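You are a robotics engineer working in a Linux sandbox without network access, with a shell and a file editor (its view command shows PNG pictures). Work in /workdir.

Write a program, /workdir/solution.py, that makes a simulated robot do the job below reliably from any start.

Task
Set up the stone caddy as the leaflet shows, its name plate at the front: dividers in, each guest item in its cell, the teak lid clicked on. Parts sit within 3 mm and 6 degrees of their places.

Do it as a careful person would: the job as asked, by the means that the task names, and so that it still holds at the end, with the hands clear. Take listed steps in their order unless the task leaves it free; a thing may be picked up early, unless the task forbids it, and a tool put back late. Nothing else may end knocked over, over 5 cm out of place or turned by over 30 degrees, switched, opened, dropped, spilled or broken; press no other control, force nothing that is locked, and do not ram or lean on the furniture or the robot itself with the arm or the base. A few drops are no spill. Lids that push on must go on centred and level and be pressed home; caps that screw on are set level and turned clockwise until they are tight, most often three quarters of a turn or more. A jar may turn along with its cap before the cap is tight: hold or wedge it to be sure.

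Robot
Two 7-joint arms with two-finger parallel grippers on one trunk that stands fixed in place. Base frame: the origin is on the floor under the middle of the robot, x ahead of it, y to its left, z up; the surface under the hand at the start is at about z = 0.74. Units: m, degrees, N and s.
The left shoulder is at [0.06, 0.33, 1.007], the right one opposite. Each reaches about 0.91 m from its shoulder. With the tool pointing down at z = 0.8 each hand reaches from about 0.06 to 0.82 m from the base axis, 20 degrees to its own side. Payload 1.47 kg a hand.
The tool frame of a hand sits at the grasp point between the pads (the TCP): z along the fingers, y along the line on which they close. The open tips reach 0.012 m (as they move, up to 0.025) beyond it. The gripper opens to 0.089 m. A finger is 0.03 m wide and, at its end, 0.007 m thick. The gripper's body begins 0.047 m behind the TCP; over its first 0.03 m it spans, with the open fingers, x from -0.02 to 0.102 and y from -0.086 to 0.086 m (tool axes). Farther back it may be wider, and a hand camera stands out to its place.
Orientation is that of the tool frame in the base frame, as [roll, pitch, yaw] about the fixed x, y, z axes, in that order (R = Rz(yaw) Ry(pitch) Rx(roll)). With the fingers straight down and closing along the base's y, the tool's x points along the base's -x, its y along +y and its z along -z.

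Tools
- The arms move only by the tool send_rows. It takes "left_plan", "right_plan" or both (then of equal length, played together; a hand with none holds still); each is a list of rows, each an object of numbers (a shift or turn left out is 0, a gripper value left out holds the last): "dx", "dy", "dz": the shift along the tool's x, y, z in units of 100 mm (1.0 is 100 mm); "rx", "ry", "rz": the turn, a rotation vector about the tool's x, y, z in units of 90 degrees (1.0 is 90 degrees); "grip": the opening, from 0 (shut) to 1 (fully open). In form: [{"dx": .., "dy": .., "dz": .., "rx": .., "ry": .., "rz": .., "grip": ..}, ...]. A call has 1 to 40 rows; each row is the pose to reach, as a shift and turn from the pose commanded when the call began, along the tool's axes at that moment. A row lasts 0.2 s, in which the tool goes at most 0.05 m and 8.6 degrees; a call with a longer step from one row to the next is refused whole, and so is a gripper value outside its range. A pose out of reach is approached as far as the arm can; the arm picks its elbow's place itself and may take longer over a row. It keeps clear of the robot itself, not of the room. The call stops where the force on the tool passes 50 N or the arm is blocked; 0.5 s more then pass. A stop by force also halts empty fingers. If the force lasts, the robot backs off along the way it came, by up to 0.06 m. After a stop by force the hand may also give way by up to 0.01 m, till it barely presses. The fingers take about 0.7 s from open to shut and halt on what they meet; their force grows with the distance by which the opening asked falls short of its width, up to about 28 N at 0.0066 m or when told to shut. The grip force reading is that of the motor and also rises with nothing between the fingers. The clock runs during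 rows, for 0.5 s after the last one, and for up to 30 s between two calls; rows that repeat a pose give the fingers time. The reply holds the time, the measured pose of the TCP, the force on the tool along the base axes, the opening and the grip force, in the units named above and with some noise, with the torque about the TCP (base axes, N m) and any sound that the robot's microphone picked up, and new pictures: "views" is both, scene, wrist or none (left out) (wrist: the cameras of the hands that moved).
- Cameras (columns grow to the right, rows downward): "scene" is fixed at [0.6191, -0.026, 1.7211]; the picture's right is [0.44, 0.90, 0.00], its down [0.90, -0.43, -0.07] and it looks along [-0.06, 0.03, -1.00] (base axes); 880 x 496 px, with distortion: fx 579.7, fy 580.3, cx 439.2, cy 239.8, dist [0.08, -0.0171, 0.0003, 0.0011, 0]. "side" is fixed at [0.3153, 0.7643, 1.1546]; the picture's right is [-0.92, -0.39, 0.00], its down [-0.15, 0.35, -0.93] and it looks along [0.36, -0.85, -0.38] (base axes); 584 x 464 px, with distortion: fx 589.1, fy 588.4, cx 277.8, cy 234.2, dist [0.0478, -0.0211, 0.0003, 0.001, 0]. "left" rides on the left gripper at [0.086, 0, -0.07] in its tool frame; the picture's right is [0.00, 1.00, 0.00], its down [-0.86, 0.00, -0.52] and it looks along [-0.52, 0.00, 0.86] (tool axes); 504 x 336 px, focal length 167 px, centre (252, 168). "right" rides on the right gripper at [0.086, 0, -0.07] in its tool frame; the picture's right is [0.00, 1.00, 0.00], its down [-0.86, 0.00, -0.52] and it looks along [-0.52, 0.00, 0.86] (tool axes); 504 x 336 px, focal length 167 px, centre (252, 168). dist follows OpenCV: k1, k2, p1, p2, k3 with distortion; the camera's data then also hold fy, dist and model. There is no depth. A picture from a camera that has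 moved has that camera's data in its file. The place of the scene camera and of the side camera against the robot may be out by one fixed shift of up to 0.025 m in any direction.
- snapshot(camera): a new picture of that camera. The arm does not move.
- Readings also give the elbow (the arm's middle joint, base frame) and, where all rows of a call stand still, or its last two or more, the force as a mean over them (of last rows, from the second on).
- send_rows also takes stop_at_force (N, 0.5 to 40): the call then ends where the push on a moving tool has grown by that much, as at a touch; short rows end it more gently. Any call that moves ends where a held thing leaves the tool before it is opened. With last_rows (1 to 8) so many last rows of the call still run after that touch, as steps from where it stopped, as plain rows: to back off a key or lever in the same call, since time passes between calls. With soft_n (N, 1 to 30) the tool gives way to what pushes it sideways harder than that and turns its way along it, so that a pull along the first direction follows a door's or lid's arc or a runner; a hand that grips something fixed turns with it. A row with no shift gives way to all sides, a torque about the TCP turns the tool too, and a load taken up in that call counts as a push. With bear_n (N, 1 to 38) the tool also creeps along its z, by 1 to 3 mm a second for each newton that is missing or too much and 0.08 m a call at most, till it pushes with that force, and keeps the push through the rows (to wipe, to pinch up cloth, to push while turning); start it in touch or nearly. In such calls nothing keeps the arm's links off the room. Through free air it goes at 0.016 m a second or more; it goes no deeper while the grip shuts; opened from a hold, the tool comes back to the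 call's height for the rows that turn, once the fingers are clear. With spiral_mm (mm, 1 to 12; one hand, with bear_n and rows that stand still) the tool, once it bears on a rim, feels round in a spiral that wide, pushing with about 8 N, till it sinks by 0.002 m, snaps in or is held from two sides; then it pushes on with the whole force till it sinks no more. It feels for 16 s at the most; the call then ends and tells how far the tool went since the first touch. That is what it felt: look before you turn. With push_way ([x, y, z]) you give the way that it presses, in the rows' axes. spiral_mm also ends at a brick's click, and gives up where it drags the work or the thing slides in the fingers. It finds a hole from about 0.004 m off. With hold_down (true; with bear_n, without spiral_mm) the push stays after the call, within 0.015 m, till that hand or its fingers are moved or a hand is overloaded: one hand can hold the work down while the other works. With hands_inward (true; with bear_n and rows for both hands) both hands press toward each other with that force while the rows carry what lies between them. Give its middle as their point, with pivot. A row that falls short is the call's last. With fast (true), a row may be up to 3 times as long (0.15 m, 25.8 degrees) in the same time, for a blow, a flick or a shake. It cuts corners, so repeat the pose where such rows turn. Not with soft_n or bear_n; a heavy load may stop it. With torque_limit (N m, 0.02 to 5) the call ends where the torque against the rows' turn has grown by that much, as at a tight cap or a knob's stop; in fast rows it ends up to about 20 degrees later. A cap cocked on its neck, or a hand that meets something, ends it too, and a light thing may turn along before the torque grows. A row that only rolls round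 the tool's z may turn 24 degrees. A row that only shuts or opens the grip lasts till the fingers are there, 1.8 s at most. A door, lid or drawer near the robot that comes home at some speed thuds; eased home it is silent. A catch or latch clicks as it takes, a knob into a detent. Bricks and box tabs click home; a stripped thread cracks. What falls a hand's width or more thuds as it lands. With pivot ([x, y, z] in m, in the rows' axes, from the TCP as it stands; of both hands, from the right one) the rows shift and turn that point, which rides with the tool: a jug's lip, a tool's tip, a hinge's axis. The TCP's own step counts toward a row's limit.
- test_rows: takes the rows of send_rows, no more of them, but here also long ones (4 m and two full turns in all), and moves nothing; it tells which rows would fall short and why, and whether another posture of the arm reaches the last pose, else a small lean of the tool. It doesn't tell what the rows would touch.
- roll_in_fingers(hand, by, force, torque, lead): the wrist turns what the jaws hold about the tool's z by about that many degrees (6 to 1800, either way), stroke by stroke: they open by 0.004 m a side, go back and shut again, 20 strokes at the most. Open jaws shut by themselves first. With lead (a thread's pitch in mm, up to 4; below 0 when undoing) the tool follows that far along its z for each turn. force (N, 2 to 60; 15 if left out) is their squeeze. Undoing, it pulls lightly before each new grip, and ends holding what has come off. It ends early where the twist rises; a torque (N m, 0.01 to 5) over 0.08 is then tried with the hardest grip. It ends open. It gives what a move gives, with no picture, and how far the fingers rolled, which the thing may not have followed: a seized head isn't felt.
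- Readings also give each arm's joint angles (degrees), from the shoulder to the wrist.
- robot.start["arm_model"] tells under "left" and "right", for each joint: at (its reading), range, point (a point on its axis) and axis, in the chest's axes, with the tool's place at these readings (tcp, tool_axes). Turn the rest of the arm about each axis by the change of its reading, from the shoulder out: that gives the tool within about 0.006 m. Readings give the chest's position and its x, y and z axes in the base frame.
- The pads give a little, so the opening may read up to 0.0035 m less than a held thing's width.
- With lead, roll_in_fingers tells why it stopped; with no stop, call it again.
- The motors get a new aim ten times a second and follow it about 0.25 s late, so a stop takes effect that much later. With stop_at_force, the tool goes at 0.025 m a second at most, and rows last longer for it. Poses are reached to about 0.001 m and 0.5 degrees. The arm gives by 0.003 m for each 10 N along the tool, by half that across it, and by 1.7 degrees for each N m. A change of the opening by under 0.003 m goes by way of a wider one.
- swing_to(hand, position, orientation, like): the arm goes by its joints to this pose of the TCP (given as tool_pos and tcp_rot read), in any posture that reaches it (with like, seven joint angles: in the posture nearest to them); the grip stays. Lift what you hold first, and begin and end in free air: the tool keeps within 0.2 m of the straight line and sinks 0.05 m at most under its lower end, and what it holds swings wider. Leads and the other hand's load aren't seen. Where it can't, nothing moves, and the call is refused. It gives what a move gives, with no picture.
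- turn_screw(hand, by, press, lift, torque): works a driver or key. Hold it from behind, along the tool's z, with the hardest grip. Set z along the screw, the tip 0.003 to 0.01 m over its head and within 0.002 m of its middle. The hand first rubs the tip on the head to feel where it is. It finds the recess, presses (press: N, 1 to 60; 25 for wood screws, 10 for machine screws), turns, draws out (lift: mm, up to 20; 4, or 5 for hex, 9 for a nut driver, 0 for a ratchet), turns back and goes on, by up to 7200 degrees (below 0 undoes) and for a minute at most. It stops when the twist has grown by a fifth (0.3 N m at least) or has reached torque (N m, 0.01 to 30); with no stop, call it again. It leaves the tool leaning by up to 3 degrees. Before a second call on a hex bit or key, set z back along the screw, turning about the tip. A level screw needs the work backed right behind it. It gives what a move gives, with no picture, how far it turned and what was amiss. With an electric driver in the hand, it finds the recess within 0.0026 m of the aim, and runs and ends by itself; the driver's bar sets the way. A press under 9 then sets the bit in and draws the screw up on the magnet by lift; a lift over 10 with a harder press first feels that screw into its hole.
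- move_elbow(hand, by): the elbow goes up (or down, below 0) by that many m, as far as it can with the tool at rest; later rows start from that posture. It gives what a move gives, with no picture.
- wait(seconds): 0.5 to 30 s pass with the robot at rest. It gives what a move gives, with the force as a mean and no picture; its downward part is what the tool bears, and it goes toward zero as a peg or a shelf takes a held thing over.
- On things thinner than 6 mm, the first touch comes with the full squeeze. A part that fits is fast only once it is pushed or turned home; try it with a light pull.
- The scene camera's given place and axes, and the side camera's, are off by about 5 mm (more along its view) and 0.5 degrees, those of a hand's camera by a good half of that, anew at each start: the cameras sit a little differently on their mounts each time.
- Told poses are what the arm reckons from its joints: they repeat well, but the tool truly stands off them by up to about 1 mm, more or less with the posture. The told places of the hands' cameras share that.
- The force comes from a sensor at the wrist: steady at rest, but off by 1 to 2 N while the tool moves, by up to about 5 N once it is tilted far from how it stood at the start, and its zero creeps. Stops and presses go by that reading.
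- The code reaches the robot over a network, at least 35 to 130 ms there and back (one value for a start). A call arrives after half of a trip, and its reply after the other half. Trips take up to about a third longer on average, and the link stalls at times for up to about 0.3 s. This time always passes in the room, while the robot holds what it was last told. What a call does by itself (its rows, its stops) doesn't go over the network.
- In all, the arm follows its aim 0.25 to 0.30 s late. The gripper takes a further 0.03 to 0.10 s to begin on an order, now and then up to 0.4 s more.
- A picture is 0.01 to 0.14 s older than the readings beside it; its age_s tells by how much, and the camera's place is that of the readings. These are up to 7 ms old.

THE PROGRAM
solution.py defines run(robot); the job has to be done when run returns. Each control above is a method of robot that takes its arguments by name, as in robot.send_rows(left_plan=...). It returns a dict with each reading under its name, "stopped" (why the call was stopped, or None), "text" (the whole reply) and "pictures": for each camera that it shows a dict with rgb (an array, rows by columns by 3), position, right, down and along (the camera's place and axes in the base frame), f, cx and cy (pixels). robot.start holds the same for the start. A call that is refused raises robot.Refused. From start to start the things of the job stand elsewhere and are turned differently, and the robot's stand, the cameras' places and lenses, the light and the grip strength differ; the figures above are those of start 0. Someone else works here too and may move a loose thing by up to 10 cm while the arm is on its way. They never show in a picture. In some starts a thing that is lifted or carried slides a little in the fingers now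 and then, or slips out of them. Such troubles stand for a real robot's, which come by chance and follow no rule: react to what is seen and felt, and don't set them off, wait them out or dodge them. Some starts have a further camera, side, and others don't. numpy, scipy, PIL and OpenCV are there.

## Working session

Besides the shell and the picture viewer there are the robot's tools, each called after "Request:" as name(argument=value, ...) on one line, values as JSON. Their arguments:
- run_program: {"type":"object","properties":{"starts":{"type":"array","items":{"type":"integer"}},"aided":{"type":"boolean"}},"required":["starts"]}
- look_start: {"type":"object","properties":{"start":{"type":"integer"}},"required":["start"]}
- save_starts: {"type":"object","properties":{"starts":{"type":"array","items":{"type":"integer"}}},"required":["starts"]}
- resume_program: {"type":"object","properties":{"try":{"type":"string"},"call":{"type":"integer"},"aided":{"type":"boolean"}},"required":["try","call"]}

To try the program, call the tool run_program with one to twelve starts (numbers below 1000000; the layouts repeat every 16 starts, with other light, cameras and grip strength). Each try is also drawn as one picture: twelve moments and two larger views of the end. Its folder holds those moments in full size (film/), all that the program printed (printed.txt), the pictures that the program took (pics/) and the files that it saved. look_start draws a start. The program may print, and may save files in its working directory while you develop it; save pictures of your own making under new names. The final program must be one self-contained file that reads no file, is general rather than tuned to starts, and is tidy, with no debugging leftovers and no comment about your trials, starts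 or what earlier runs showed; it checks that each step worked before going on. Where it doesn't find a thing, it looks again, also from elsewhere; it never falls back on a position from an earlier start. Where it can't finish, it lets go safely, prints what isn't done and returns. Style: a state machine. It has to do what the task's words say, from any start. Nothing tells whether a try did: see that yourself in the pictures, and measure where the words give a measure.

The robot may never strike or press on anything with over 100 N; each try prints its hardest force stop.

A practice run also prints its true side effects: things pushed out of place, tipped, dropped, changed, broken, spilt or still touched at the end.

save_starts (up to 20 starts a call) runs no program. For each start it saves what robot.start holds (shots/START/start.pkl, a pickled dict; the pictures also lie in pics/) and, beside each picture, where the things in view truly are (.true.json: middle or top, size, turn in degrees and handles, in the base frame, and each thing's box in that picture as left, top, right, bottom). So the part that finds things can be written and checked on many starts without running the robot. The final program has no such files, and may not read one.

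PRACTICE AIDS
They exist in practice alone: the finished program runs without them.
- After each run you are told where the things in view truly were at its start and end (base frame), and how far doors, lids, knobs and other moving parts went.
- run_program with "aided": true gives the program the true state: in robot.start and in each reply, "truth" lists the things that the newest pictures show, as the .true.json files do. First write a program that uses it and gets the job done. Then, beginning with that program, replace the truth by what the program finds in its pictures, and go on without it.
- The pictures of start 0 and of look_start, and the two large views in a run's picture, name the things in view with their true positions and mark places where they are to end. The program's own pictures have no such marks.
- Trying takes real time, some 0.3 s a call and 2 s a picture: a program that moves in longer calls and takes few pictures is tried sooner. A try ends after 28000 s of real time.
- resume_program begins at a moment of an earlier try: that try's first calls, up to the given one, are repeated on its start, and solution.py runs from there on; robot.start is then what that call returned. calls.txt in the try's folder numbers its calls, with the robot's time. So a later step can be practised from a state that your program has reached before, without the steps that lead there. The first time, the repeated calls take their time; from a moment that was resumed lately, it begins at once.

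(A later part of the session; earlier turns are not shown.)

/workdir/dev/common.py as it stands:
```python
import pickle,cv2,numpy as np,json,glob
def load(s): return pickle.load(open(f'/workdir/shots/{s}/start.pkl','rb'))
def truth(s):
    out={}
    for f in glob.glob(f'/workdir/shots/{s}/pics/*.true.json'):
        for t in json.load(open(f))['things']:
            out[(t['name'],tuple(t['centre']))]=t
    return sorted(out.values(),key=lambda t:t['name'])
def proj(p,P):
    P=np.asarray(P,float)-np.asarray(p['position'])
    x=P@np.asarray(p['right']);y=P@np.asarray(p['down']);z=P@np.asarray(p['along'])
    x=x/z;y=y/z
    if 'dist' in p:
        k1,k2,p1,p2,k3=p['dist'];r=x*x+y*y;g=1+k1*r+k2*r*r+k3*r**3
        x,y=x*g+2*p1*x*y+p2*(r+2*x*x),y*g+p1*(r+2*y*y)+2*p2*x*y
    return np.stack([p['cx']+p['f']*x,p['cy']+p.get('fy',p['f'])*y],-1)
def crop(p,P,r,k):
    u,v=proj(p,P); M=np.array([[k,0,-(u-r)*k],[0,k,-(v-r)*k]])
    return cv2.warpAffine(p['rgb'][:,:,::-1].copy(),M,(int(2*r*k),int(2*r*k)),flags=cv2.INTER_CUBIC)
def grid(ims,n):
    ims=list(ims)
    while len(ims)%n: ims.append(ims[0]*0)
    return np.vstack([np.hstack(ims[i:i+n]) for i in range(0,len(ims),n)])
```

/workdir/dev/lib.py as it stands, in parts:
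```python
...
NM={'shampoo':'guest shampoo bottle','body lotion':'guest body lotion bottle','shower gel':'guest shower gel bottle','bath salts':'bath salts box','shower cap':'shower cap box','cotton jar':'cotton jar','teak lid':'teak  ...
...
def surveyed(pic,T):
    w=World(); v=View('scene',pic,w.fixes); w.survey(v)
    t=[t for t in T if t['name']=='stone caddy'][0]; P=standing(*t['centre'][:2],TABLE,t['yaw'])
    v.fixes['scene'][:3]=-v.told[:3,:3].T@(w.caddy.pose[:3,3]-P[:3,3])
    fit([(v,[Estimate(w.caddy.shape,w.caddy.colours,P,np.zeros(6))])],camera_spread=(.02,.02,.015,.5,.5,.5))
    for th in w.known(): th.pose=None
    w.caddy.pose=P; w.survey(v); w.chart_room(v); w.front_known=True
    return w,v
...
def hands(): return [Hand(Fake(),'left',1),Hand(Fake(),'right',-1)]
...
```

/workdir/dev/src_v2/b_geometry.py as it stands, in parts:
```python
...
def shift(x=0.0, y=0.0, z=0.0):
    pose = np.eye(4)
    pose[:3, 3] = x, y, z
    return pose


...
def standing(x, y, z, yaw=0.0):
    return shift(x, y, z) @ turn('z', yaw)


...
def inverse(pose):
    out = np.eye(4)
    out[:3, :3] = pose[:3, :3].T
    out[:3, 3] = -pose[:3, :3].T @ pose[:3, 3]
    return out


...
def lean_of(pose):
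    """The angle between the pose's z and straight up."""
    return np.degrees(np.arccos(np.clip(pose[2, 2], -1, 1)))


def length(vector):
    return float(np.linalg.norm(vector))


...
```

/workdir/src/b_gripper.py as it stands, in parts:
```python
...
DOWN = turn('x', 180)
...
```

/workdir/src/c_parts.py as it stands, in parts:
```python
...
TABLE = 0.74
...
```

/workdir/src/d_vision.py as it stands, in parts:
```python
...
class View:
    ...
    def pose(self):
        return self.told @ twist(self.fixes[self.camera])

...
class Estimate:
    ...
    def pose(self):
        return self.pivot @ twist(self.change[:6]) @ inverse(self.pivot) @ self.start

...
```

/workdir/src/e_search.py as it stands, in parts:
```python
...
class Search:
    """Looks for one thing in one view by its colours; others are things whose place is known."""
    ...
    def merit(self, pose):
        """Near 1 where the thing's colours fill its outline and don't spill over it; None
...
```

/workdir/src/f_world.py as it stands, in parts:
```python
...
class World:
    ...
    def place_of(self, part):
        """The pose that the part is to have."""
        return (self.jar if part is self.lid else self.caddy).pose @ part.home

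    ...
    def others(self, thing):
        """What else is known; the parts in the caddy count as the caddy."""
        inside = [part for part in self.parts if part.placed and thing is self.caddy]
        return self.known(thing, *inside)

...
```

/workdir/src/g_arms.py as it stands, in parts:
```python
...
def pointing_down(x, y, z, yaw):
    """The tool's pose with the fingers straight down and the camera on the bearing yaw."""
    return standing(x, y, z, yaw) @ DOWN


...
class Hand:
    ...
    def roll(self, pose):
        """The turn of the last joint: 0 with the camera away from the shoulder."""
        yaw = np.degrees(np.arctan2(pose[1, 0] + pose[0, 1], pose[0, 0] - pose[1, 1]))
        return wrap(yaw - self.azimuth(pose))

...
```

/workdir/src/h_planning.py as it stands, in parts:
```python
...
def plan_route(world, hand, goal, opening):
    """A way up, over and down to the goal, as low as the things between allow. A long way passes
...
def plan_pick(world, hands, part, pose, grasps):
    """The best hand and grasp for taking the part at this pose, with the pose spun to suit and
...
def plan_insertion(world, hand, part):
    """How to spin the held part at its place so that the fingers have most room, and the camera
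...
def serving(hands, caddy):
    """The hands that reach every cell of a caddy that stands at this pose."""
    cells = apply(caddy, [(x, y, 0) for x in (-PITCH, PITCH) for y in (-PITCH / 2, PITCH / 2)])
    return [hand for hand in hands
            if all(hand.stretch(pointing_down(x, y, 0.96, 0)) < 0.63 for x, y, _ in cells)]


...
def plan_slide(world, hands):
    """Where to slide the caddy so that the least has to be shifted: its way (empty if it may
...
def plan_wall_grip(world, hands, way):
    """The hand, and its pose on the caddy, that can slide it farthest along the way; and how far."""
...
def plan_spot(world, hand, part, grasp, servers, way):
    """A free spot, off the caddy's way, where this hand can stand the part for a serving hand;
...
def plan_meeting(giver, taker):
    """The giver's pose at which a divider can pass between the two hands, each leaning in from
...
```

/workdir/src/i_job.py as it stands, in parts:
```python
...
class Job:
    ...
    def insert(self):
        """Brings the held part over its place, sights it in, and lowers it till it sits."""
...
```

```bash
cd /workdir; cat dev/build.sh dev/dbg.py dev/drop.py dev/lib.py dev/t11.py
```

```text
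#!/bin/bash
# usage: build.sh [extra dev files]
cd /workdir && cat src/[a-y]_*.py "$@" > solution.py && python -c "compile(open('solution.py').read(),'s','exec')"


# ---- development hooks ----
import pickle, time, os, traceback
_LOG = open('log.txt', 'w')
_T = [0.0]
def _fmt(a):
    if isinstance(a, (float, np.floating)): return '%.2f' % a
    if isinstance(a, np.ndarray): return '[' + ' '.join('%.2f' % x for x in a.ravel()) + ']'
    return str(a)
def log(*a):
    if a[0] == 'merit' and (a[3] is None or a[3] > 0.72): return
    _LOG.write('%.0f #%d ' % (_T[0], _N[0]) + ' '.join(map(_fmt, a)) + '\n'); _LOG.flush()
_N = [0]
_fit0 = fit
_F = [0]
def fit(sightings, hiders=(), reaches=(4, 3, 2, 1.5), camera_spread=None):
    v0 = sightings[0][0]
    _fit0(sightings, hiders, reaches, camera_spread)
    if v0.tool is not None and len(sightings) != 3:
        m = [(v, e, *find_edges(v, e.shape, e.frame(v) @ e.pose, e.colours, list(hiders), 1.5)[:4]) for v, es in sightings for e in es]
        _F[0] += 1
        os.makedirs('fits', exist_ok=True)
        ims = []
        for view, _ in sightings[:4]:
            k = 2
            im = cv2.resize(view.rgb[:, :, ::-1].astype(np.uint8), None, fx=k, fy=k, interpolation=cv2.INTER_CUBIC)
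            for v, e, pts, pix, nrm, _ in m:
                if v is not view: continue
                pose = e.frame(v) @ e.pose
                for q in v.project(apply(pose, e.shape.edges(apply(inverse(pose), v.pose[:3, 3]))[0])):
                    cv2.circle(im, tuple(np.int32(np.round((q + .5) * k - .5))), 0, (0, 0, 255), -1)
                if len(pts):
                    miss = ((v.project(apply(pose, pts)) - pix) * nrm).sum(1)
                    for q, d in zip(pix, miss):
                        cv2.circle(im, tuple(np.int32(np.round((q + .5) * k - .5))), 1, (0, 255, 0) if abs(d) < .8 else (0, 255, 255), -1)
            ims.append(im[60:600, 204:804])
        cv2.imwrite('fits/%03d_%d.jpg' % (_N[0], _F[0]), np.hstack(ims))
_view0 = View.__init__
def _view(self, camera, picture, *a, **k):
    _view0(self, camera, picture, *a, **k); self.picture = picture
    os.makedirs('views', exist_ok=True)
    w = _JOB[0].world if _JOB else None
    state = w and dict(fixes={c: f.copy() for c, f in w.fixes.items()}, things={t.name: (t.pose, t.rest, getattr(t, 'placed', False)) for t in [w.leaflet, w.caddy] + w.parts}, held={h.name: (h.held and h.held.name, h.hold) for h in _JOB[0].hands})
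    if _TR[0] and w:
        for h in _JOB[0].hands:
            if h.held and h.name == camera:
                mid = apply(h.pose @ h.hold, h.held.shape.middle)
                ts = [t for t in _TR[0] if h.held.name.replace('first ', '').replace('second ', '') in t['name']]
                if ts:
                    t = min(ts, key=lambda t: length(mid - t['centre']))
                    log('  true-hold', (np.array(t['centre']) - mid) @ h.pose[:3, :3] * 1000, 'tilt', t['tilt'])
    if _TR[0] and w and camera == 'scene':
        for th in w.known(w.leaflet):
            nm = th.name.replace('first ', '').replace('second ', '')
            ts = [t for t in _TR[0] if nm in t['name']]
            if ts:
                t = min(ts, key=lambda t: length(th.middle - t['centre']))
                if length(th.middle - t['centre']) > 0.006 or t['tilt'] > 2: log('  TRUE', th.name, (np.array(t['centre']) - th.middle) * 1000, 'tilt', t['tilt'])
        for th in w.parts:
            if th.pose is None: log('  TRUE missing', th.name, [(t['centre'], t['yaw'], t['tilt']) for t in _TR[0] if th.name.replace('first ', '').replace('second ', '') in t['name']]) if w.front_known else None
    pickle.dump(dict(camera=camera, picture=picture, tool=self.tool, gap=self.gap, state=state, truth=_TR[0]), open('views/%03d.pkl' % _N[0], 'wb'))
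View.__init__ = _view
_JOB, _TR = [], [None]
def _inject(robot, k): return robot.send_rows(**k)
class _Spy:
    def __init__(s, r): s.r = r; s.start = r.start; s.Refused = r.Refused
    def __getattr__(s, n):
        def call(**k):
            _N[0] += 1
            r = _inject(s.r, k) if n == 'send_rows' else getattr(s.r, n)(**k)
            _T[0] = r.get('t', _T[0]); _TR[0] = r.get('truth')
            snd = {k: v for k, v in r.items() if not k.startswith(('left_', 'right_', 'chest')) and k not in ('t', 'text', 'pictures', 'truth', 'stopped') and 'allow a turn' not in k and 'stopped in' not in k and k != 'taken'}
            if r.get('stopped') and 'as much as was asked' not in r['stopped'] or snd: log('  !', n, r.get('stopped'), snd)
            return r
        return call
def _traced(name):
    f = getattr(Job, name)
    def g(self, *a):
        t = time.process_time()
        log('>', name, self.part and self.part.name, self.hand and self.hand.name)
        if name in ('choose',): pickle.dump((self.world.fixes, self.world.room, {t.name: (t.pose, t.rest, getattr(t, 'placed', False)) for t in [self.world.leaflet, self.world.caddy] + self.world.parts}, [h.calibrated for h in self.hands], self.caddy_set), open('views/state%03d.pkl' % _N[0], 'wb'))
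        try: return f(self, *a)
        except Exception as e:
            log('  EXC', repr(e)); raise
    setattr(Job, name, g)
for _n, _f in list(vars(Job).items()):
    if callable(_f) and _f.__code__.co_argcount == 1 and _n not in ('run', 'snapped', 'other_views', 'tick_off'): _traced(_n)
def run(robot):
    job = Job(_Spy(robot)); _JOB.append(job); t = time.process_time()
    if os.path.exists('/workdir/dev/resume.pkl'):
        fixes, job.world.room, things, cal, job.caddy_set = pickle.load(open('/workdir/dev/resume.pkl', 'rb'))
        job.world.fixes.update(fixes); job.world.front_known = True
        for th in [job.world.leaflet, job.world.caddy] + job.world.parts: th.pose, th.rest, th.placed = things[th.name]
        for h, c in zip(job.hands, cal): h.calibrated = c
    try: job.run()
    except Exception: log(traceback.format_exc()); raise
    log('cpu', time.process_time() - t)

# ---- injected drops ----
_RNG = np.random.default_rng(int.from_bytes(os.urandom(4), 'big'))
_PLAN = {}
_DROP = [None]
_travel0 = Job.travel
def _travel(self, hand, goal, opening=None):
    if hand.held and self.errand == self.insert and hand.held.name not in _PLAN:
        _PLAN[hand.held.name] = 1
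        if _RNG.random() < 0.45:
            for other in self.hands:
                if other is not hand: self.withdraw(other)
            route = plan_route(self.world, hand, goal, opening)
            way = [step for a, b in zip([hand.aim] + route, route) for step in between(a, b, 0.04)]
            dist = np.r_[0, np.cumsum([length((b - a)[:3, 3]) + 0.003 for a, b in zip(way, way[1:])])]
            k = int(np.searchsorted(dist, _RNG.random() ** 0.7 * dist[-1]))
            way += way[-1:] * 3
            first = max(k + 3 - 20, 0)
            if first: hand.send(way[:first])
            _DROP[0] = k - first, hand.gap
            hand.send(way[first:k + 3])
            log('INJECTED drop', hand.held.name, 'row', k, 'of', len(way) - 3, 'from goal', (way[k] - goal)[:3, 3] * 1000)
            self.robot.wait(seconds=1.0)
            raise Setback('injected drop of the ' + hand.held.name)
    _travel0(self, hand, goal, opening)
Job.travel = _travel
def _inject(robot, k):
    if _DROP[0]:
        (row, gap), _DROP[0] = _DROP[0], None
        for r in (k.get('left_plan') or k.get('right_plan'))[row:]: r['grip'] = (gap + 0.012) / FULL_GAP
    return robot.send_rows(**k)
Job.MOST_ATTEMPTS = 9
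_give0 = Job.give_up
def _give(self):
    part = self.part
    if part is None or self.hand.held or part.placed: return _give0(self)
    print('SKIPPED', part.name); log('SKIPPED', part.name)
    part.pose, part.placed, part.fell_near = self.world.place_of(part), True, None
    self.part = None; self.world.missing = lambda view: []
    return self.survey
Job.give_up = _give
import glob,pickle,json
exec(''.join(open(f).read() for f in sorted(glob.glob('/workdir/src/[a-y]_*.py'))))
from common import load,truth,grid
def told_tool(d,h):
    T=shift(*d[h+'_tool_pos']);T[:3,:3]=Rotation.from_euler('xyz',d[h+'_tcp_rot'],degrees=True).as_matrix();return T
def overlay(view,matches,k=3,box=None,extra=()):
    im=cv2.resize(view.rgb[:,:,::-1].astype(np.uint8),None,fx=k,fy=k,interpolation=cv2.INTER_CUBIC)
    allp=[]
    for v,e,pts,pix,nrm,_ in matches:
        if v is not view: continue
        pose=e.frame(v)@e.pose
        P=e.shape.edges(apply(inverse(pose),v.pose[:3,3]))[0]
        for q in v.project(apply(pose,P)): cv2.circle(im,tuple(np.int32(np.round((q+.5)*k-.5))),1,(0,0,255),-1)
        if len(pts)==0: continue
        miss=((v.project(apply(pose,pts))-pix)*nrm).sum(1)
        for q,m in zip(pix,miss): cv2.circle(im,tuple(np.int32(np.round((q+.5)*k-.5))),1,(0,255,0) if abs(m)<.8 else (0,255,255),-1)
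        if e.colours!=('finger',): allp.append(pix)
    if box and allp:
        c=(np.vstack(allp).min(0)+np.vstack(allp).max(0))/2*k
        im=cv2.warpAffine(im,np.array([[1,0,-int(c[0]-box/2)],[0,1,-int(c[1]-box/2)]],float),(box,box))
    return im
def misses(matches):
    return [((v.project(apply(e.frame(v)@e.pose,pts))-pix)*nrm).sum(1) for v,e,pts,pix,nrm,_ in matches]
NM={'shampoo':'guest shampoo bottle','body lotion':'guest body lotion bottle','shower gel':'guest shower gel bottle','bath salts':'bath salts box','shower cap':'shower cap box','cotton jar':'cotton jar','teak lid':'teak lid','long divider':'long divider','first short divider':'short divider','second short divider':'short divider','caddy':'stone caddy'}
def outline(v,things,col=(0,255,0)):
    im=v.rgb[:,:,::-1].astype(np.uint8).copy()
    for th in things:
        mask,win=v.silhouette(th.shape,th.pose); full=np.zeros(v.size,np.uint8); full[win]=mask
        cv2.drawContours(im,cv2.findContours(full,0,1)[0],-1,col,1)
    return im
def surveyed(pic,T):
    w=World(); v=View('scene',pic,w.fixes); w.survey(v)
    t=[t for t in T if t['name']=='stone caddy'][0]; P=standing(*t['centre'][:2],TABLE,t['yaw'])
    v.fixes['scene'][:3]=-v.told[:3,:3].T@(w.caddy.pose[:3,3]-P[:3,3])
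    fit([(v,[Estimate(w.caddy.shape,w.caddy.colours,P,np.zeros(6))])],camera_spread=(.02,.02,.015,.5,.5,.5))
    for th in w.known(): th.pose=None
    w.caddy.pose=P; w.survey(v); w.chart_room(v); w.front_known=True
    return w,v
def log(*a): print(*[np.round(x,2) if isinstance(x,(float,np.ndarray)) else x for x in a])
class Fake:
    def __init__(s): s.start=load(0)
def hands(): return [Hand(Fake(),'left',1),Hand(Fake(),'right',-1)]
def true_world(s):
    T=truth(s); w,v=surveyed(load(s)['pictures']['scene'],T); return w,v
def loadview(path):
    d=pickle.load(open(path,'rb')); w=World(); w.fixes.update({c:f.copy() for c,f in d['state']['fixes'].items()})
    for t in [w.leaflet,w.caddy]+w.parts: t.pose,t.rest,t.placed=d['state']['things'][t.name]
    w.room+=1
    return w,View(d['camera'],d['picture'],w.fixes,d['tool'],d['gap']),d
import sys; sys.path.insert(0,'/workdir/dev')
from lib import *
import lib,time
lib.log=lambda *a:None
H=hands()
for s in (0,1,5,8,9,15):
    r=pickle.load(open(f'/workdir/runs/007_start{s}/scene.pkl','rb')); T=truth(s); t0=time.time()
    w,v=surveyed(r['pictures']['scene'],T); out=[]
    for th in [w.caddy]+w.parts:
        if th.pose is None: out.append(th.name+' NONE'); continue
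        t=min([t for t in T if t['name']==NM[th.name]],key=lambda t:length(th.middle-t['centre']))
        out.append('%s %s %.2f %.0f'%(th.name[:3],th.rest[0],Search(v,th,w.others(th)).merit(th.pose),length(th.middle-t['centre'])*1000))
    print(s,'%.1fs'%(time.time()-t0),' | '.join(out)); t0=time.time()
    way,bl=plan_slide(w,H); print('   ',len(way),way and np.round(way[-1][:2,3],2),[b.name for b in bl])
    for b in bl: b.pose=None
    if way: h,g,c=plan_wall_grip(w,H,way); w.caddy.pose=way[-1]
    for p in w.parts:
        if p.pose is not None:
            pl=plan_pick(w,serving(H,w.caddy.pose),p,[p.head])
            if pl is None:
                pl=plan_pick(w,H,p,[p.head]+[p.waist.slanted(t) for t in (0,15,-15,30,-30,45,-45)]) if p.waist else None
                print('   relay',p.name,pl and (pl[0].name,pl[1].slant,pl[3]))
        p.pose=None
        for h in serving(H,w.caddy.pose): plan_insertion(w,h,p)
        p.pose=w.place_of(p); p.placed=True; p.rest='upright'
    print('   %.1fs'%(time.time()-t0))
```

```bash
cd /workdir; cat > dev/t11.py <<'EOF'
import sys; sys.path.insert(0,'/workdir/dev')
from lib import *
import lib,time
lib.log=lambda *a:None
H=hands()
for s in (0,1,5,8,9,15):
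    r=pickle.load(open(f'/workdir/runs/007_start{s}/scene.pkl','rb')); T=truth(s); t0=time.time()
    w,v=surveyed(r['pictures']['scene'],T); out=[]
    for th in [w.caddy]+w.parts:
        if th.pose is None: out.append(th.name+' NONE'); continue
        t=min([t for t in T if t['name']==NM[th.name]],key=lambda t:length(th.middle-t['centre']))
        out.append('%s %s %.2f %.0f'%(th.name[:3],th.rest[0],Search(v,th,w.others(th)).merit(th.pose),length(th.middle-t['centre'])*1000))
    print(s,'%.1fs'%(time.time()-t0),' | '.join(out)); t0=time.time()
    way,bl=plan_slide(w,H); print('   ',len(way),way and np.round(way[-1][:2,3],2),[b.name for b in bl])
    servers=serving(H,way[-1] if way else w.caddy.pose)
    for b in bl:
        t1=time.time()
        hand,grasp,spun,play=plan_pick(w,H,b,b.pose,b.grasps); hand.pose=spun@grasp.pose; b.pose=None
        t2=time.time()
        b.pose=plan_spot(w,hand,b,grasp,servers,way)
        print('    shift',b.name,hand.name,round(grasp.slant),play,np.round(b.pose[:2,3],2),'%.1f %.1f'%(t2-t1,time.time()-t2))
    if way: h,g,c=plan_wall_grip(w,H,way); w.caddy.pose=way[-1]
    for p in w.parts:
        if p.pose is not None:
            pl=plan_pick(w,serving(H,w.caddy.pose),p,p.pose,[p.head])
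            if pl is None:
                pl=plan_pick(w,H,p,p.pose,p.grasps)
                print('   relay',p.name,pl and (pl[0].name,pl[1].slant,pl[3]))
        p.pose=None
        for h in serving(H,w.caddy.pose): plan_insertion(w,h,p)
        p.pose=w.place_of(p); p.placed=True; p.rest='upright'
    print('   %.1fs'%(time.time()-t0))
EOF
python dev/t11.py
```

```text
0 14.4s cad u 0.96 0 | lon r 0.69 1 | fir r 0.77 6 | sec r 0.79 1 | sha u 0.95 0 | bod u 0.98 1 | sho u 0.64 1 | bat u 0.88 1 | sho u 0.92 1 | cot u 0.93 1 | tea u 0.82 1
    10 [0.52 0.08] ['shampoo']
    shift shampoo left 0 0.012 [0.38 0.11] 2.5 0.4
   relay bath salts ('right', np.float64(14.999999999999996), 0.012)
   6.9s
1 14.5s cad u 0.97 0 | lon r 0.83 1 | fir r 0.80 1 | sec r 0.79 1 | sha u 0.92 2 | bod u 0.96 2 | sho u 0.68 2 | bat u 0.91 1 | sho u 0.89 1 | cot u 0.91 3 | tea u 0.85 2
    5 [ 0.56 -0.02] []
   3.3s
5 19.4s cad u 0.94 0 | lon r 0.59 3 | fir r 0.80 2 | sec r 0.81 4 | sha u 0.97 1 | bod u 0.92 2 | sho u 0.62 3 | bat u 0.87 1 | sho u 0.94 2 | cot u 0.87 1 | tea u 0.82 1
    7 [0.58 0.02] ['shampoo']
    shift shampoo right 0 0.012 [ 0.55 -0.12] 2.4 0.4
   relay body lotion ('right', np.float64(29.999999999999993), 0.012)
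   relay shower cap ('right', np.float64(29.999999999999993), 0.012)
   7.1s
8 16.8s cad u 0.97 0 | lon r 0.78 1 | fir r 0.82 1 | sec r 0.79 0 | sha u 0.89 2 | bod u 0.95 1 | sho u 0.87 2 | bat u 0.95 1 | sho u 0.90 0 | cot u 0.94 2 | tea u 0.87 1
    2 [ 0.62 -0.08] []
   relay cotton jar ('right', np.float64(14.999999999999996), 0.012)
   2.2s
9 14.4s cad u 0.95 0 | lon r 0.74 1 | fir r 0.84 1 | sec r 0.81 1 | sha u 0.87 3 | bod u 0.95 3 | sho u 0.78 3 | bat u 0.95 3 | sho u 0.90 1 | cot u 0.93 4 | tea u 0.86 1
    16 [0.56 0.04] ['shower cap', 'teak lid']
    shift shower cap left 0 0.012 [0.56 0.23] 0.3 0.0
    shift teak lid left 0 0.012 [0.43 0.08] 1.8 0.3
   relay body lotion ('right', np.float64(14.999999999999996), 0.012)
   5.5s
15 12.2s cad u 0.97 0 | lon r 0.59 1 | fir r 0.77 1 | sec r 0.80 0 | sha u 0.94 2 | bod u 0.93 2 | sho u 0.68 3 | bat u 0.86 2 | sho u 0.89 2 | cot u 0.81 2 | tea u 0.77 2
    15 [0.56 0.04] []
   2.6s
```

```bash
cd /workdir; cat > dev/t12.py <<'EOF'
import sys; sys.path.insert(0,'/workdir/dev')
from lib import *
import lib,time
lib.log=lambda *a:None
H=hands()
s=1
r=pickle.load(open(f'/workdir/runs/007_start{s}/scene.pkl','rb')); T=truth(s)
w,v=surveyed(r['pictures']['scene'],T)
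w.caddy.pose=standing(0.56,-0.02,TABLE,-90)
w.room[:]=1
for p in w.parts: p.pose=None
rng=np.random.default_rng(0)
for idx in (0,1,3,6,8):
  p=w.parts[idx]
  for k in range(8):
    while True:
        x,y=rng.uniform(.4,.72),rng.uniform(-.3,.3)
        if max(abs(x-.56)-.055,abs(y+.02)-.077)>0.09: break
    yaw=rng.uniform(0,360); p.rest='fallen'; p.pose=standing(x,y,TABLE,yaw)@p.rests['fallen'][0]
    out='%s %.2f %.2f %3.0f:'%(p.name,x,y,yaw); t0=time.time()
    try:
      for step in range(3):
        pl=plan_pick(w,H,p,p.pose,p.grasps)
        if pl is None: out+=' NOPICK'; break
        hand,grasp,spun,play=pl; tool=spun@grasp.pose
        hand.pose=hand.aim=tool; hand.held=p; hand.hold=inverse(grasp.pose); p.pose=None; hand.gap=grasp.width
        out+=' %s slant %.0f lean %.0f'%(hand.name,grasp.slant,lean_of(tool@DOWN))
        if p.is_divider and not grasp.stands:
            taker=H[H.index(hand)-1]; meeting,grasp=plan_meeting(hand,taker)
            plan_route(w,hand,meeting,None); tool=meeting@hand.hold@grasp.pose
            taker.aim=taker.pose=pointing_down(.27,.41*taker.side,1.0,90*taker.side+180); plan_route(w,taker,tool@shift(z=-.08),.035)
            out+=' meet g%.0f/%.0f t%.0f/%.0f'%(lean_of(meeting@DOWN),hand.roll(meeting),lean_of(tool@DOWN),taker.roll(tool))
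            hand.held=None; hand=taker; hand.pose=hand.aim=tool; hand.held=p; hand.hold=inverse(grasp.pose)
        spot=plan_spot(w,hand,p,grasp,H,[]); tool=spot@inverse(hand.hold); plan_route(w,hand,shift(z=.016)@tool,None)
        hand.held=None; p.pose=spot; p.rest='upright' if grasp.stands else 'fallen'
        out+=' -> %s %s lean %.0f'%(p.rest,np.round(spot[:2,3],2),lean_of(tool@DOWN))
        if grasp.stands: break
    except Setback as e: out+=' '+str(e)
    for h in H: h.held=None
    print(out,'%.1fs'%(time.time()-t0)); p.pose=None
EOF
python dev/t12.py
```

```text
long divider 0.41 -0.29 293: right slant 90 lean 0 meet g45/94 t45/-12 -> upright [0.56 0.18] lean 0 0.1s
long divider 0.70 0.19   1: left slant 90 lean 0 meet g45/39 t45/-32 -> upright [ 0.38 -0.03] lean 0 0.1s
long divider 0.67 -0.28 263: right slant 90 lean 0 meet g45/-33 t45/34 -> upright [0.38 0.03] lean 0 0.1s
long divider 0.46 0.22 195: left slant 90 lean 0 meet g45/-147 t45/-34 -> upright [ 0.38 -0.03] lean 0 0.1s
long divider 0.41 -0.23 241: right slant 90 lean 0 meet g45/-39 t45/32 -> upright [0.55 0.18] lean 0 0.1s
long divider 0.52 0.30 353: left slant 90 lean 0 meet g45/39 t45/-32 -> upright [ 0.38 -0.03] lean 0 0.1s
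long divider 0.56 0.23 336: left slant 90 lean 0 meet g45/39 t45/-32 -> upright [ 0.38 -0.03] lean 0 0.1s
long divider 0.60 -0.25 300: right slant 90 lean 0 meet g45/147 t45/34 -> upright [0.38 0.03] lean 0 0.1s
first short divider 0.68 -0.26 121: right slant 90 lean 0 meet g45/-37 t45/32 -> upright [0.55 0.17] lean 0 0.1s
first short divider 0.46 -0.25 209: right slant 90 lean 0 meet g45/-37 t45/32 -> upright [0.55 0.17] lean 0 0.1s
first short divider 0.46 0.27 131: left slant 90 lean 0 meet g45/-146 t45/-34 -> upright [ 0.4  -0.03] lean 0 0.1s
first short divider 0.71 -0.00 153: left slant 90 lean 0 meet g45/-146 t45/-34 -> upright [ 0.4  -0.03] lean 0 0.1s
first short divider 0.60 0.30 342: left slant 90 lean 0 meet g45/37 t45/-32 -> upright [ 0.4  -0.03] lean 0 0.1s
first short divider 0.55 0.15 179: left slant 90 lean 0 meet g45/-146 t45/-34 -> upright [ 0.4  -0.03] lean 0 0.1s
first short divider 0.57 0.17 149: left slant 90 lean 0 meet g45/-146 t45/-34 -> upright [ 0.4  -0.03] lean 0 0.1s
first short divider 0.70 -0.23 262: right slant 90 lean 0 meet g45/-37 t45/32 -> upright [0.55 0.17] lean 0 0.1s
shampoo 0.70 0.28   5: left slant 45 lean 45 -> upright [0.7  0.27] lean 45 0.2s
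shampoo 0.68 0.29 345: left slant 45 lean 45 -> upright [0.68 0.29] lean 45 0.2s
shampoo 0.45 0.28 320: left slant 45 lean 45 -> upright [0.44 0.27] lean 45 0.2s
shampoo 0.47 0.18 332: right slant 45 lean 45 -> upright [0.47 0.17] lean 45 0.2s
shampoo 0.54 0.26  15: left slant 45 lean 45 -> upright [0.55 0.26] lean 45 0.2s
shampoo 0.41 0.13   6: right slant 45 lean 45 -> upright [0.41 0.12] lean 45 0.2s
shampoo 0.70 -0.26 303: right slant 45 lean 45 -> upright [ 0.68 -0.27] lean 45 0.2s
shampoo 0.54 0.28 202: left slant 45 lean 45 -> upright [0.53 0.29] lean 45 0.2s
bath salts 0.71 -0.08 199: left slant 45 lean 45 -> upright [ 0.68 -0.15] lean 45 0.2s
bath salts 0.59 0.21  52: left slant 90 lean 0 -> fallen [0.61 0.23] lean 0 left slant 45 lean 45 -> upright [0.58 0.21] lean 45 0.3s
bath salts 0.53 0.25  16: left slant 45 lean 45 -> upright [0.53 0.24] lean 45 0.1s
bath salts 0.67 -0.29 131: right slant 90 lean 0 -> fallen [ 0.67 -0.28] lean 0 right slant 45 lean 45 -> upright [ 0.64 -0.31] lean 45 0.3s
bath salts 0.70 -0.22 311: right slant 45 lean 45 -> upright [ 0.68 -0.21] lean 45 0.1s
bath salts 0.71 0.17 111: left slant 90 lean 0 -> fallen [0.72 0.18] lean 0 left slant 45 lean 45 -> upright [0.68 0.17] lean 45 0.3s
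bath salts 0.49 0.22 317: left slant 45 lean 45 -> upright [0.49 0.21] lean 45 0.2s
bath salts 0.72 -0.11  66: right slant 90 lean 0 -> fallen [ 0.71 -0.14] lean 0 right slant 45 lean 45 -> upright [ 0.68 -0.15] lean 45 0.4s
cotton jar 0.68 0.19 240: left slant 45 lean 45 -> upright [0.68 0.2 ] lean 45 0.2s
cotton jar 0.71 0.26 269: left slant 45 lean 45 -> upright [0.7  0.26] lean 45 0.2s
cotton jar 0.63 -0.20 142: right slant 90 lean 0 -> fallen [ 0.63 -0.19] lean 0 right slant 45 lean 45 -> upright [ 0.62 -0.22] lean 45 0.5s
cotton jar 0.43 0.29 206: left slant 45 lean 45 -> upright [0.43 0.3 ] lean 45 0.3s
cotton jar 0.40 0.16 352: right slant 45 lean 45 -> upright [0.4  0.15] lean 45 0.3s
cotton jar 0.59 0.28  26: left slant 45 lean 45 -> upright [0.59 0.27] lean 45 0.3s
cotton jar 0.69 0.16 330: left slant 45 lean 45 -> upright [0.68 0.15] lean 45 0.2s
cotton jar 0.44 -0.26  25: right slant 45 lean 45 -> upright [ 0.44 -0.27] lean 45 0.3s
```

```bash
cd /workdir; ls dev/resume.pkl 2>/dev/null; dev/build.sh dev/dbg.py dev/drop.py && wc -l solution.py
```

```text
2073 solution.py
```

Request:
run_program(starts=[9,10,11,12], aided=true)

```text
start 9: the program ran to its end; ended at 1417 s after 610 calls; force stops 0; side effects: none; picture: runs/024_start9/film.png
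truly, at the start (base frame, m): stone caddy middle [0.766, 0.102, 0.76], turned -87.0 degrees; long divider middle [0.636, 0.308, 0.766], turned -59.0 degrees; short divider middle [0.675, 0.331, 0.766], turned -59.0 degrees; short divider middle [0.713, 0.354, 0.766], turned -59.0 degrees; guest shampoo bottle middle [0.63, -0.134, 0.786], turned 165.0 degrees; guest body lotion bottle middle [0.75, -0.172, 0.786], turned -58.0 degrees; guest shower gel bottle middle [0.493, -0.074, 0.786], turned 172.0 degrees; bath salts box middle [0.508, -0.185, 0.769], turned 57.0 degrees; shower cap box middle [0.622, 0.08, 0.769], turned 73.0 degrees; cotton jar middle [0.645, -0.306, 0.766], turned 17.0 degrees; teak lid middle [0.531, 0.069, 0.747], turned -177.0 degrees
truly, at the end (base frame, m): stone caddy middle [0.561, 0.041, 0.76], turned -90.0 degrees; long divider middle [0.561, 0.041, 0.774], turned -90.0 degrees; short divider middle [0.562, 0.064, 0.774], turned 0.0 degrees; short divider middle [0.561, 0.019, 0.774], turned 0.0 degrees; guest shampoo bottle middle [0.584, 0.087, 0.8], turned 71.0 degrees; guest body lotion bottle middle [0.584, 0.043, 0.8], turned -14.0 degrees; guest shower gel bottle middle [0.583, -0.004, 0.8], turned 82.0 degrees; bath salts box middle [0.539, 0.086, 0.783], turned -180.0 degrees; shower cap box middle [0.485, 0.05, 0.758], turned 175.0 degrees; cotton jar middle [0.538, 0.041, 0.78], turned 29.0 degrees; teak lid middle [0.538, 0.041, 0.808], turned -25.0 degrees
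Setback: the left hand was stopped: stopped in row 8 (left hand): the held thing left the tool; the commanded pose is now the measured one
Setback: the fingers met something beside the long divider
Setback: injected drop of the shampoo
Setback: injected drop of the shower cap
Setback: the shower cap is not to be seen
Setback: the right hand was stopped: stopped in row 8 (right hand): the held thing left the tool; the commanded pose is now the measured one
Setback: the shower cap is not where it was
SKIPPED shower cap
Setback: row 1 steps farther than a row can; nothing moved
Setback: injected drop of the teak lid
The caddy is set up.

start 10: the program ran to its end; ended at 1351 s after 588 calls; force stops 0; side effects: none; picture: runs/024_start10/film.png
truly, at the start (base frame, m): stone caddy middle [0.602, 0.014, 0.76], turned -75.0 degrees; long divider middle [0.572, 0.182, 0.766], turned -63.0 degrees; short divider middle [0.612, 0.203, 0.766], turned -63.0 degrees; short divider middle [0.652, 0.223, 0.766], turned -63.0 degrees; guest shampoo bottle middle [0.722, 0.015, 0.786], turned 179.0 degrees; guest body lotion bottle middle [0.779, -0.261, 0.786], turned 36.0 degrees; guest shower gel bottle middle [0.669, -0.317, 0.786], turned -153.0 degrees; bath salts box middle [0.758, -0.128, 0.769], turned 32.0 degrees; shower cap box middle [0.488, 0.007, 0.769], turned 72.0 degrees; cotton jar middle [0.635, -0.135, 0.766], turned 173.0 degrees; teak lid middle [0.507, -0.162, 0.747], turned -35.0 degrees; divider stand middle [0.612, 0.203, 0.748], turned -63.0 degrees
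truly, at the end (base frame, m): stone caddy middle [0.561, 0.001, 0.76], turned -90.0 degrees; long divider middle [0.561, 0.0, 0.774], turned -90.0 degrees; short divider middle [0.394, -0.119, 0.76], turned -58.0 degrees; short divider middle [0.561, -0.022, 0.774], turned 0.0 degrees; guest shampoo bottle middle [0.582, 0.047, 0.8], turned -105.0 degrees; guest body lotion bottle middle [0.585, 0.001, 0.8], turned 74.0 degrees; guest shower gel bottle middle [0.584, -0.043, 0.8], turned 95.0 degrees; bath salts box middle [0.538, 0.044, 0.783], turned -180.0 degrees; shower cap box middle [0.539, -0.043, 0.783], turned -90.0 degrees; cotton jar middle [0.539, 0.001, 0.78], turned -12.0 degrees; teak lid middle [0.539, 0.001, 0.807], turned 148.0 degrees
Setback: injected drop of the first short divider
Setback: the first short divider is not where it was
Setback: the first short divider is not where it was
Setback: the cotton jar has been moved
Setback: the first short divider is not where it was
SKIPPED first short divider
Setback: injected drop of the body lotion
Setback: injected drop of the shower gel
Setback: the bath salts has been moved
Setback: the right hand was stopped: stopped in row 14 (right hand): the held thing left the tool; the commanded pose is now the measured one
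Setback: injected drop of the teak lid
Setback: the lid does not click
The caddy is set up.

start 11: the program ran to its end; ended at 257 s after 103 calls; force stops 0; side effects: none; picture: runs/024_start11/film.png
truly, at the start (base frame, m): stone caddy middle [0.761, 0.19, 0.76], turned 99.0 degrees; long divider middle [0.593, 0.378, 0.766], turned -61.0 degrees; short divider middle [0.632, 0.4, 0.766], turned -61.0 degrees; short divider middle [0.671, 0.422, 0.766], turned -61.0 degrees; guest shampoo bottle middle [0.582, 0.124, 0.786], turned 174.0 degrees; guest body lotion bottle middle [0.725, 0.025, 0.786], turned -52.0 degrees; guest shower gel bottle middle [0.497, -0.178, 0.786], turned -95.0 degrees; bath salts box middle [0.597, 0.264, 0.769], turned -164.0 degrees; shower cap box middle [0.458, 0.088, 0.769], turned 39.0 degrees; cotton jar middle [0.796, 0.06, 0.766], turned -97.0 degrees; teak lid middle [0.534, -0.058, 0.747], turned -76.0 degrees; divider stand middle [0.632, 0.4, 0.748], turned -61.0 degrees
truly, at the end (base frame, m): stone caddy middle [0.683, 0.18, 0.76], turned -90.0 degrees; long divider middle [0.593, 0.379, 0.766], turned -61.0 degrees; short divider middle [0.632, 0.4, 0.766], turned -61.0 degrees; short divider middle [0.671, 0.422, 0.766], turned -61.0 degrees; guest shampoo bottle middle [0.582, 0.124, 0.786], turned 174.0 degrees; guest body lotion bottle middle [0.725, 0.025, 0.786], turned -52.0 degrees; guest shower gel bottle middle [0.497, -0.178, 0.786], turned -95.0 degrees; bath salts box middle [0.545, 0.271, 0.769], turned 173.0 degrees; shower cap box middle [0.458, 0.088, 0.769], turned 39.0 degrees; cotton jar middle [0.796, 0.06, 0.766], turned -97.0 degrees; teak lid middle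 [0.534, -0.058, 0.747], turned -76.0 degrees; divider stand middle [0.632, 0.4, 0.748], turned -61.0 degrees
Setback: the left hand was stopped: out of reach
Setback: the name plate is not to be seen
Setback: there is no free spot for the long divider
Setback: there is no free spot for the long divider
Setback: there is no free spot for the long divider
Setback: there is no free spot for the long divider
Setback: there is no free spot for the long divider
Setback: there is no free spot for the long divider
Setback: there is no free spot for the long divider
Setback: there is no free spot for the long divider
Setback: there is no free spot for the long divider
Not done: long divider, first short divider, second short divider, shampoo, body lotion, shower gel, bath salts, shower cap, cotton jar, teak lid

start 12: the program ran to its end; ended at 1297 s after 622 calls; force stops 0; side effects: none; picture: runs/024_start12/film.png
truly, at the start (base frame, m): stone caddy middle [0.596, 0.085, 0.76], turned -179.0 degrees; long divider middle [0.505, 0.273, 0.766], turned -74.0 degrees; short divider middle [0.548, 0.286, 0.766], turned -74.0 degrees; short divider middle [0.591, 0.298, 0.766], turned -74.0 degrees; guest shampoo bottle middle [0.501, -0.023, 0.786], turned -33.0 degrees; guest body lotion bottle middle [0.732, 0.016, 0.786], turned 23.0 degrees; guest shower gel bottle middle [0.756, -0.337, 0.786], turned 64.0 degrees; bath salts box middle [0.727, -0.082, 0.769], turned 4.0 degrees; shower cap box middle [0.706, -0.179, 0.769], turned -162.0 degrees; cotton jar middle [0.6, -0.067, 0.766], turned 133.0 degrees; teak lid middle [0.424, 0.009, 0.747], turned 147.0 degrees; divider stand middle [0.548, 0.286, 0.748], turned -74.0 degrees
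truly, at the end (base frame, m): stone caddy middle [0.481, 0.125, 0.76], turned -90.0 degrees; long divider middle [0.644, 0.125, 0.76], turned -111.0 degrees; short divider middle [0.549, 0.286, 0.766], turned -74.0 degrees; short divider middle [0.481, 0.147, 0.774], turned 0.0 degrees; guest shampoo bottle middle [0.503, 0.17, 0.8], turned 135.0 degrees; guest body lotion bottle middle [0.504, 0.125, 0.8], turned 38.0 degrees; guest shower gel bottle middle [0.505, 0.081, 0.8], turned 3.0 degrees; bath salts box middle [0.459, 0.17, 0.783], turned 179.0 degrees; shower cap box middle [0.458, 0.081, 0.783], turned 0.0 degrees; cotton jar middle [0.46, 0.123, 0.78], turned -80.0 degrees; teak lid middle [0.46, 0.123, 0.807], turned 43.0 degrees; divider stand middle [0.548, 0.286, 0.748], turned -74.0 degrees
Setback: the long divider is not where it was
Setback: the long divider is not where it was
Setback: the long divider is not where it was
Setback: the long divider is not where it was
Setback: the long divider is not where it was
SKIPPED long divider
Setback: injected drop of the second short divider
Setback: the second short divider does not go home
Setback: the second short divider does not go home
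Setback: the second short divider does not go home
Setback: the second short divider does not go home
Setback: the second short divider is not where it was
SKIPPED second short divider
Setback: injected drop of the shampoo
Setback: injected drop of the bath salts
Setback: injected drop of the cotton jar
The caddy is set up.
```

```bash
cd /workdir; cut -c1-230 runs/024_start11/log.txt | head -120
```

```text
0 #0 > survey None left
3 #1   ! send_rows None {'left hand out of reach, approached as far as the arm can': 'row 12 (row 12: joint 7 at its end (1 is at the shoulder); short by 0.001 m and 10.0 degrees)'}
3 #1   EXC Setback('the left hand was stopped: out of reach')
3 #1 > recover None left
3 #1 > survey None left
16 #5 find scene caddy upright 0.99 0.84 [757.44 197.99 740.06]
16 #5 find scene caddy upright 0.58 0.01 [201.01 -320.93 740.00]
16 #5 find scene long divider racked 0.77 0.82 [588.16 393.84 746.01]
16 #5 find scene long divider racked 0.72 0.79 [586.68 397.00 745.98]
16 #5 find scene long divider racked 0.58 0.51 [603.36 366.10 746.00]
16 #5 find scene long divider upright 0.74 0.80 [587.39 399.29 740.00]
16 #5 find scene long divider upright 0.57 0.56 [575.63 421.72 740.00]
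16 #5 find scene long divider upright 0.60 0.52 [603.88 368.99 740.00]
16 #5 find scene first short divider racked 0.73 0.72 [668.62 439.05 745.98]
16 #5 find scene first short divider racked 0.85 0.77 [627.78 416.89 745.99]
16 #5 find scene first short divider racked 0.63 0.56 [675.91 425.15 746.00]
16 #5 find scene first short divider upright 0.77 0.73 [669.61 442.11 740.00]
16 #5 find scene first short divider upright 0.88 0.79 [628.50 419.81 740.00]
16 #5 find scene first short divider upright 0.78 0.72 [669.63 442.16 739.99]
16 #5 find scene second short divider racked 0.73 0.72 [668.62 439.05 745.98]
16 #5 find scene second short divider racked 0.63 0.56 [675.91 425.15 746.00]
16 #5 find scene second short divider racked 0.50 0.40 [656.87 464.37 746.00]
16 #5 find scene second short divider upright 0.77 0.73 [669.61 442.11 740.00]
16 #5 find scene second short divider upright 0.78 0.72 [669.63 442.16 739.99]
16 #5 find scene second short divider upright 0.66 0.60 [664.42 454.50 740.00]
16 #5 find scene shampoo upright 0.78 0.97 [575.60 133.61 740.00]
16 #5 find scene body lotion upright 0.98 0.95 [721.21 30.73 740.00]
16 #5 find scene shower gel upright 0.67 0.82 [486.31 -173.98 740.00]
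16 #5 find scene bath salts upright 0.90 0.91 [591.41 277.08 740.00]
16 #5 find scene bath salts fallen 0.72 0.51 [587.68 323.08 758.41]
16 #5 find scene shower cap upright 0.87 0.74 [447.37 97.07 740.00]
16 #5 find scene shower cap fallen 0.65 0.45 [421.24 131.34 758.41]
16 #5 find scene cotton jar upright 0.97 0.84 [792.81 66.78 740.00]
16 #5 find scene cotton jar fallen 0.72 0.35 [764.87 57.86 758.00]
16 #5 find scene cotton jar fallen 0.72 0.42 [822.10 88.30 758.01]
16 #5 find scene cotton jar fallen 0.62 0.50 [985.36 -380.34 758.00]
16 #5 find scene cotton jar fallen 0.65 0.39 [1033.86 -389.60 758.00]
16 #5 find scene teak lid upright 0.86 1.00 [525.24 -51.20 740.00]
16 #5 > read_plate None left
34 #8 caddy True [2.63 -10.03] 444 448 0.03 [0.02 0.77 -1.28] [0.13 -0.02 0.01]
34 #8 find scene long divider racked 0.71 0.81 [591.53 376.95 746.00]
34 #8 find scene long divider racked 0.55 0.52 [577.90 402.19 746.00]
34 #8 find scene long divider racked 0.57 0.51 [607.39 348.48 746.00]
34 #8 find scene long divider upright 0.72 0.83 [591.99 379.88 740.00]
34 #8 find scene long divider upright 0.57 0.56 [581.02 400.30 739.99]
34 #8 find scene long divider upright 0.57 0.51 [607.88 351.36 740.00]
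34 #8 find scene first short divider racked 0.73 0.71 [670.19 421.59 745.99]
34 #8 find scene first short divider racked 0.84 0.79 [630.69 398.30 745.99]
34 #8 find scene first short divider racked 0.66 0.57 [677.59 407.17 745.99]
34 #8 find scene first short divider upright 0.74 0.72 [671.12 424.60 739.99]
34 #8 find scene first short divider upright 0.86 0.79 [631.25 401.97 739.98]
34 #8 find scene second short divider racked 0.73 0.71 [670.19 421.59 745.99]
34 #8 find scene second short divider racked 0.66 0.57 [677.59 407.17 745.99]
34 #8 find scene second short divider racked 0.73 0.69 [670.17 421.66 745.98]
34 #8 find scene second short divider upright 0.74 0.72 [671.12 424.60 739.99]
34 #8 find scene second short divider upright 0.74 0.72 [671.12 424.60 739.99]
34 #8 find scene shampoo upright 0.80 0.97 [581.82 121.97 740.00]
34 #8 find scene body lotion upright 0.97 0.94 [725.37 22.51 740.00]
34 #8 find scene shower gel upright 0.64 0.75 [496.38 -180.08 740.00]
34 #8 find scene bath salts upright 0.87 0.90 [595.99 262.52 740.00]
34 #8 find scene bath salts fallen 0.70 0.45 [594.41 302.71 758.40]
34 #8 find scene shower cap upright 0.85 0.74 [456.30 85.18 740.00]
34 #8 find scene shower cap fallen 0.65 0.46 [431.10 120.05 758.41]
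34 #8 find scene cotton jar upright 0.94 0.87 [795.44 58.46 740.00]
34 #8 find scene cotton jar fallen 0.70 0.34 [772.73 42.56 757.99]
34 #8 find scene cotton jar fallen 0.71 0.22 [820.52 68.84 758.00]
34 #8 find scene cotton jar fallen 0.67 0.52 [988.48 -379.10 758.00]
34 #8 find scene cotton jar fallen 0.65 0.45 [1038.40 -386.61 757.99]
34 #8 find scene teak lid upright 0.85 1.00 [534.00 -59.77 740.00]
47 #10 plate 1.00 0.00
56 #13 plate 1.00 0.00
63 #16 plate 1.00 0.00
74 #20 plate 1.00 0.00
74 #20   EXC Setback('the name plate is not to be seen')
74 #20 > recover None left
74 #20 > survey None left
81 #23 merit scene long divider 0.66
81 #23 merit scene second short divider 0.65
81 #23 merit scene shower gel 0.62
81 #23 > read_plate None left
92 #26 caddy True [0.19 0.10] 408 410 0.02 [-0.05 0.81 -1.26] [0.15 -0.02 -0.03]
92 #26 find scene long divider racked 0.71 0.82 [591.54 376.94 745.99]
92 #26 find scene long divider racked 0.63 0.58 [600.64 360.89 746.01]
92 #26 find scene long divider upright 0.70 0.83 [592.04 379.75 740.00]
92 #26 find scene long divider upright 0.60 0.52 [605.54 355.94 740.00]
92 #26 find scene long divider upright 0.53 0.56 [578.55 404.70 740.00]
92 #26 find scene first short divider racked 0.74 0.77 [670.20 421.62 745.99]
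92 #26 find scene first short divider racked 0.85 0.80 [630.63 398.79 745.99]
92 #26 find scene first short divider racked 0.63 0.56 [641.40 380.49 746.00]
92 #26 find scene first short divider upright 0.75 0.74 [671.19 424.68 739.99]
92 #26 find scene first short divider upright 0.85 0.80 [631.36 401.97 739.98]
92 #26 find scene first short divider upright 0.72 0.77 [671.18 424.46 740.01]
92 #26 find scene second short divider racked 0.74 0.77 [670.20 421.62 745.99]
92 #26 find scene second short divider racked 0.53 0.46 [682.10 399.70 745.99]
92 #26 find scene second short divider racked 0.51 0.56 [661.37 436.05 745.99]
92 #26 find scene second short divider upright 0.75 0.74 [671.19 424.68 739.99]
92 #26 find scene second short divider upright 0.72 0.77 [671.18 424.46 740.01]
92 #26 find scene second short divider upright 0.75 0.76 [671.19 424.67 739.99]
92 #26 find scene shampoo upright 0.79 0.96 [581.90 122.34 740.00]
92 #26 find scene body lotion upright 0.96 0.90 [725.58 22.51 740.00]
92 #26 find scene shower gel upright 0.64 0.78 [496.09 -179.97 740.00]
92 #26 find scene bath salts upright 0.86 0.90 [596.18 262.68 739.99]
92 #26 find scene bath salts fallen 0.69 0.42 [577.60 263.90 758.41]
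92 #26 find scene shower cap upright 0.85 0.77 [456.34 85.41 740.00]
92 #26 find scene shower cap fallen 0.65 0.64 [431.73 120.59 758.41]
92 #26 find scene cotton jar upright 0.94 0.89 [795.61 58.66 740.00]
92 #26 find scene cotton jar fallen 0.71 0.35 [772.72 42.90 757.99]
92 #26 find scene cotton jar fallen 0.70 0.23 [820.37 69.10 758.00]
92 #26 find scene cotton jar fallen 0.67 0.54 [988.81 -379.33 758.00]
92 #26 find scene cotton jar fallen 0.67 0.50 [1039.00 -386.71 758.00]
92 #26 find scene teak lid upright 0.80 1.00 [534.40 -59.70 740.00]
102 #28 plate 1.00 0.00
110 #31 plate 1.00 0.24
110 #31 > choose None left
110 #31 > pick_to_shift bath salts left
117 #33 refine bath salts merit 0.89 share 0.86 195 climb [0.00 0.00] moved [0.11 0.38] -0.73 at [596.29 263.06]
123 #36 refine bath salts merit 0.92 share 0.86 343 climb [0.00 0.00] moved [0.06 -0.03] 0.11 at [596.35 263.04]
129 #40 grip bath salts 37.10 7.60 slant 0.00 lean 0.00 play 12.00
130 #41 > set_down bath salts left
140 #45 > survey bath salts left
```

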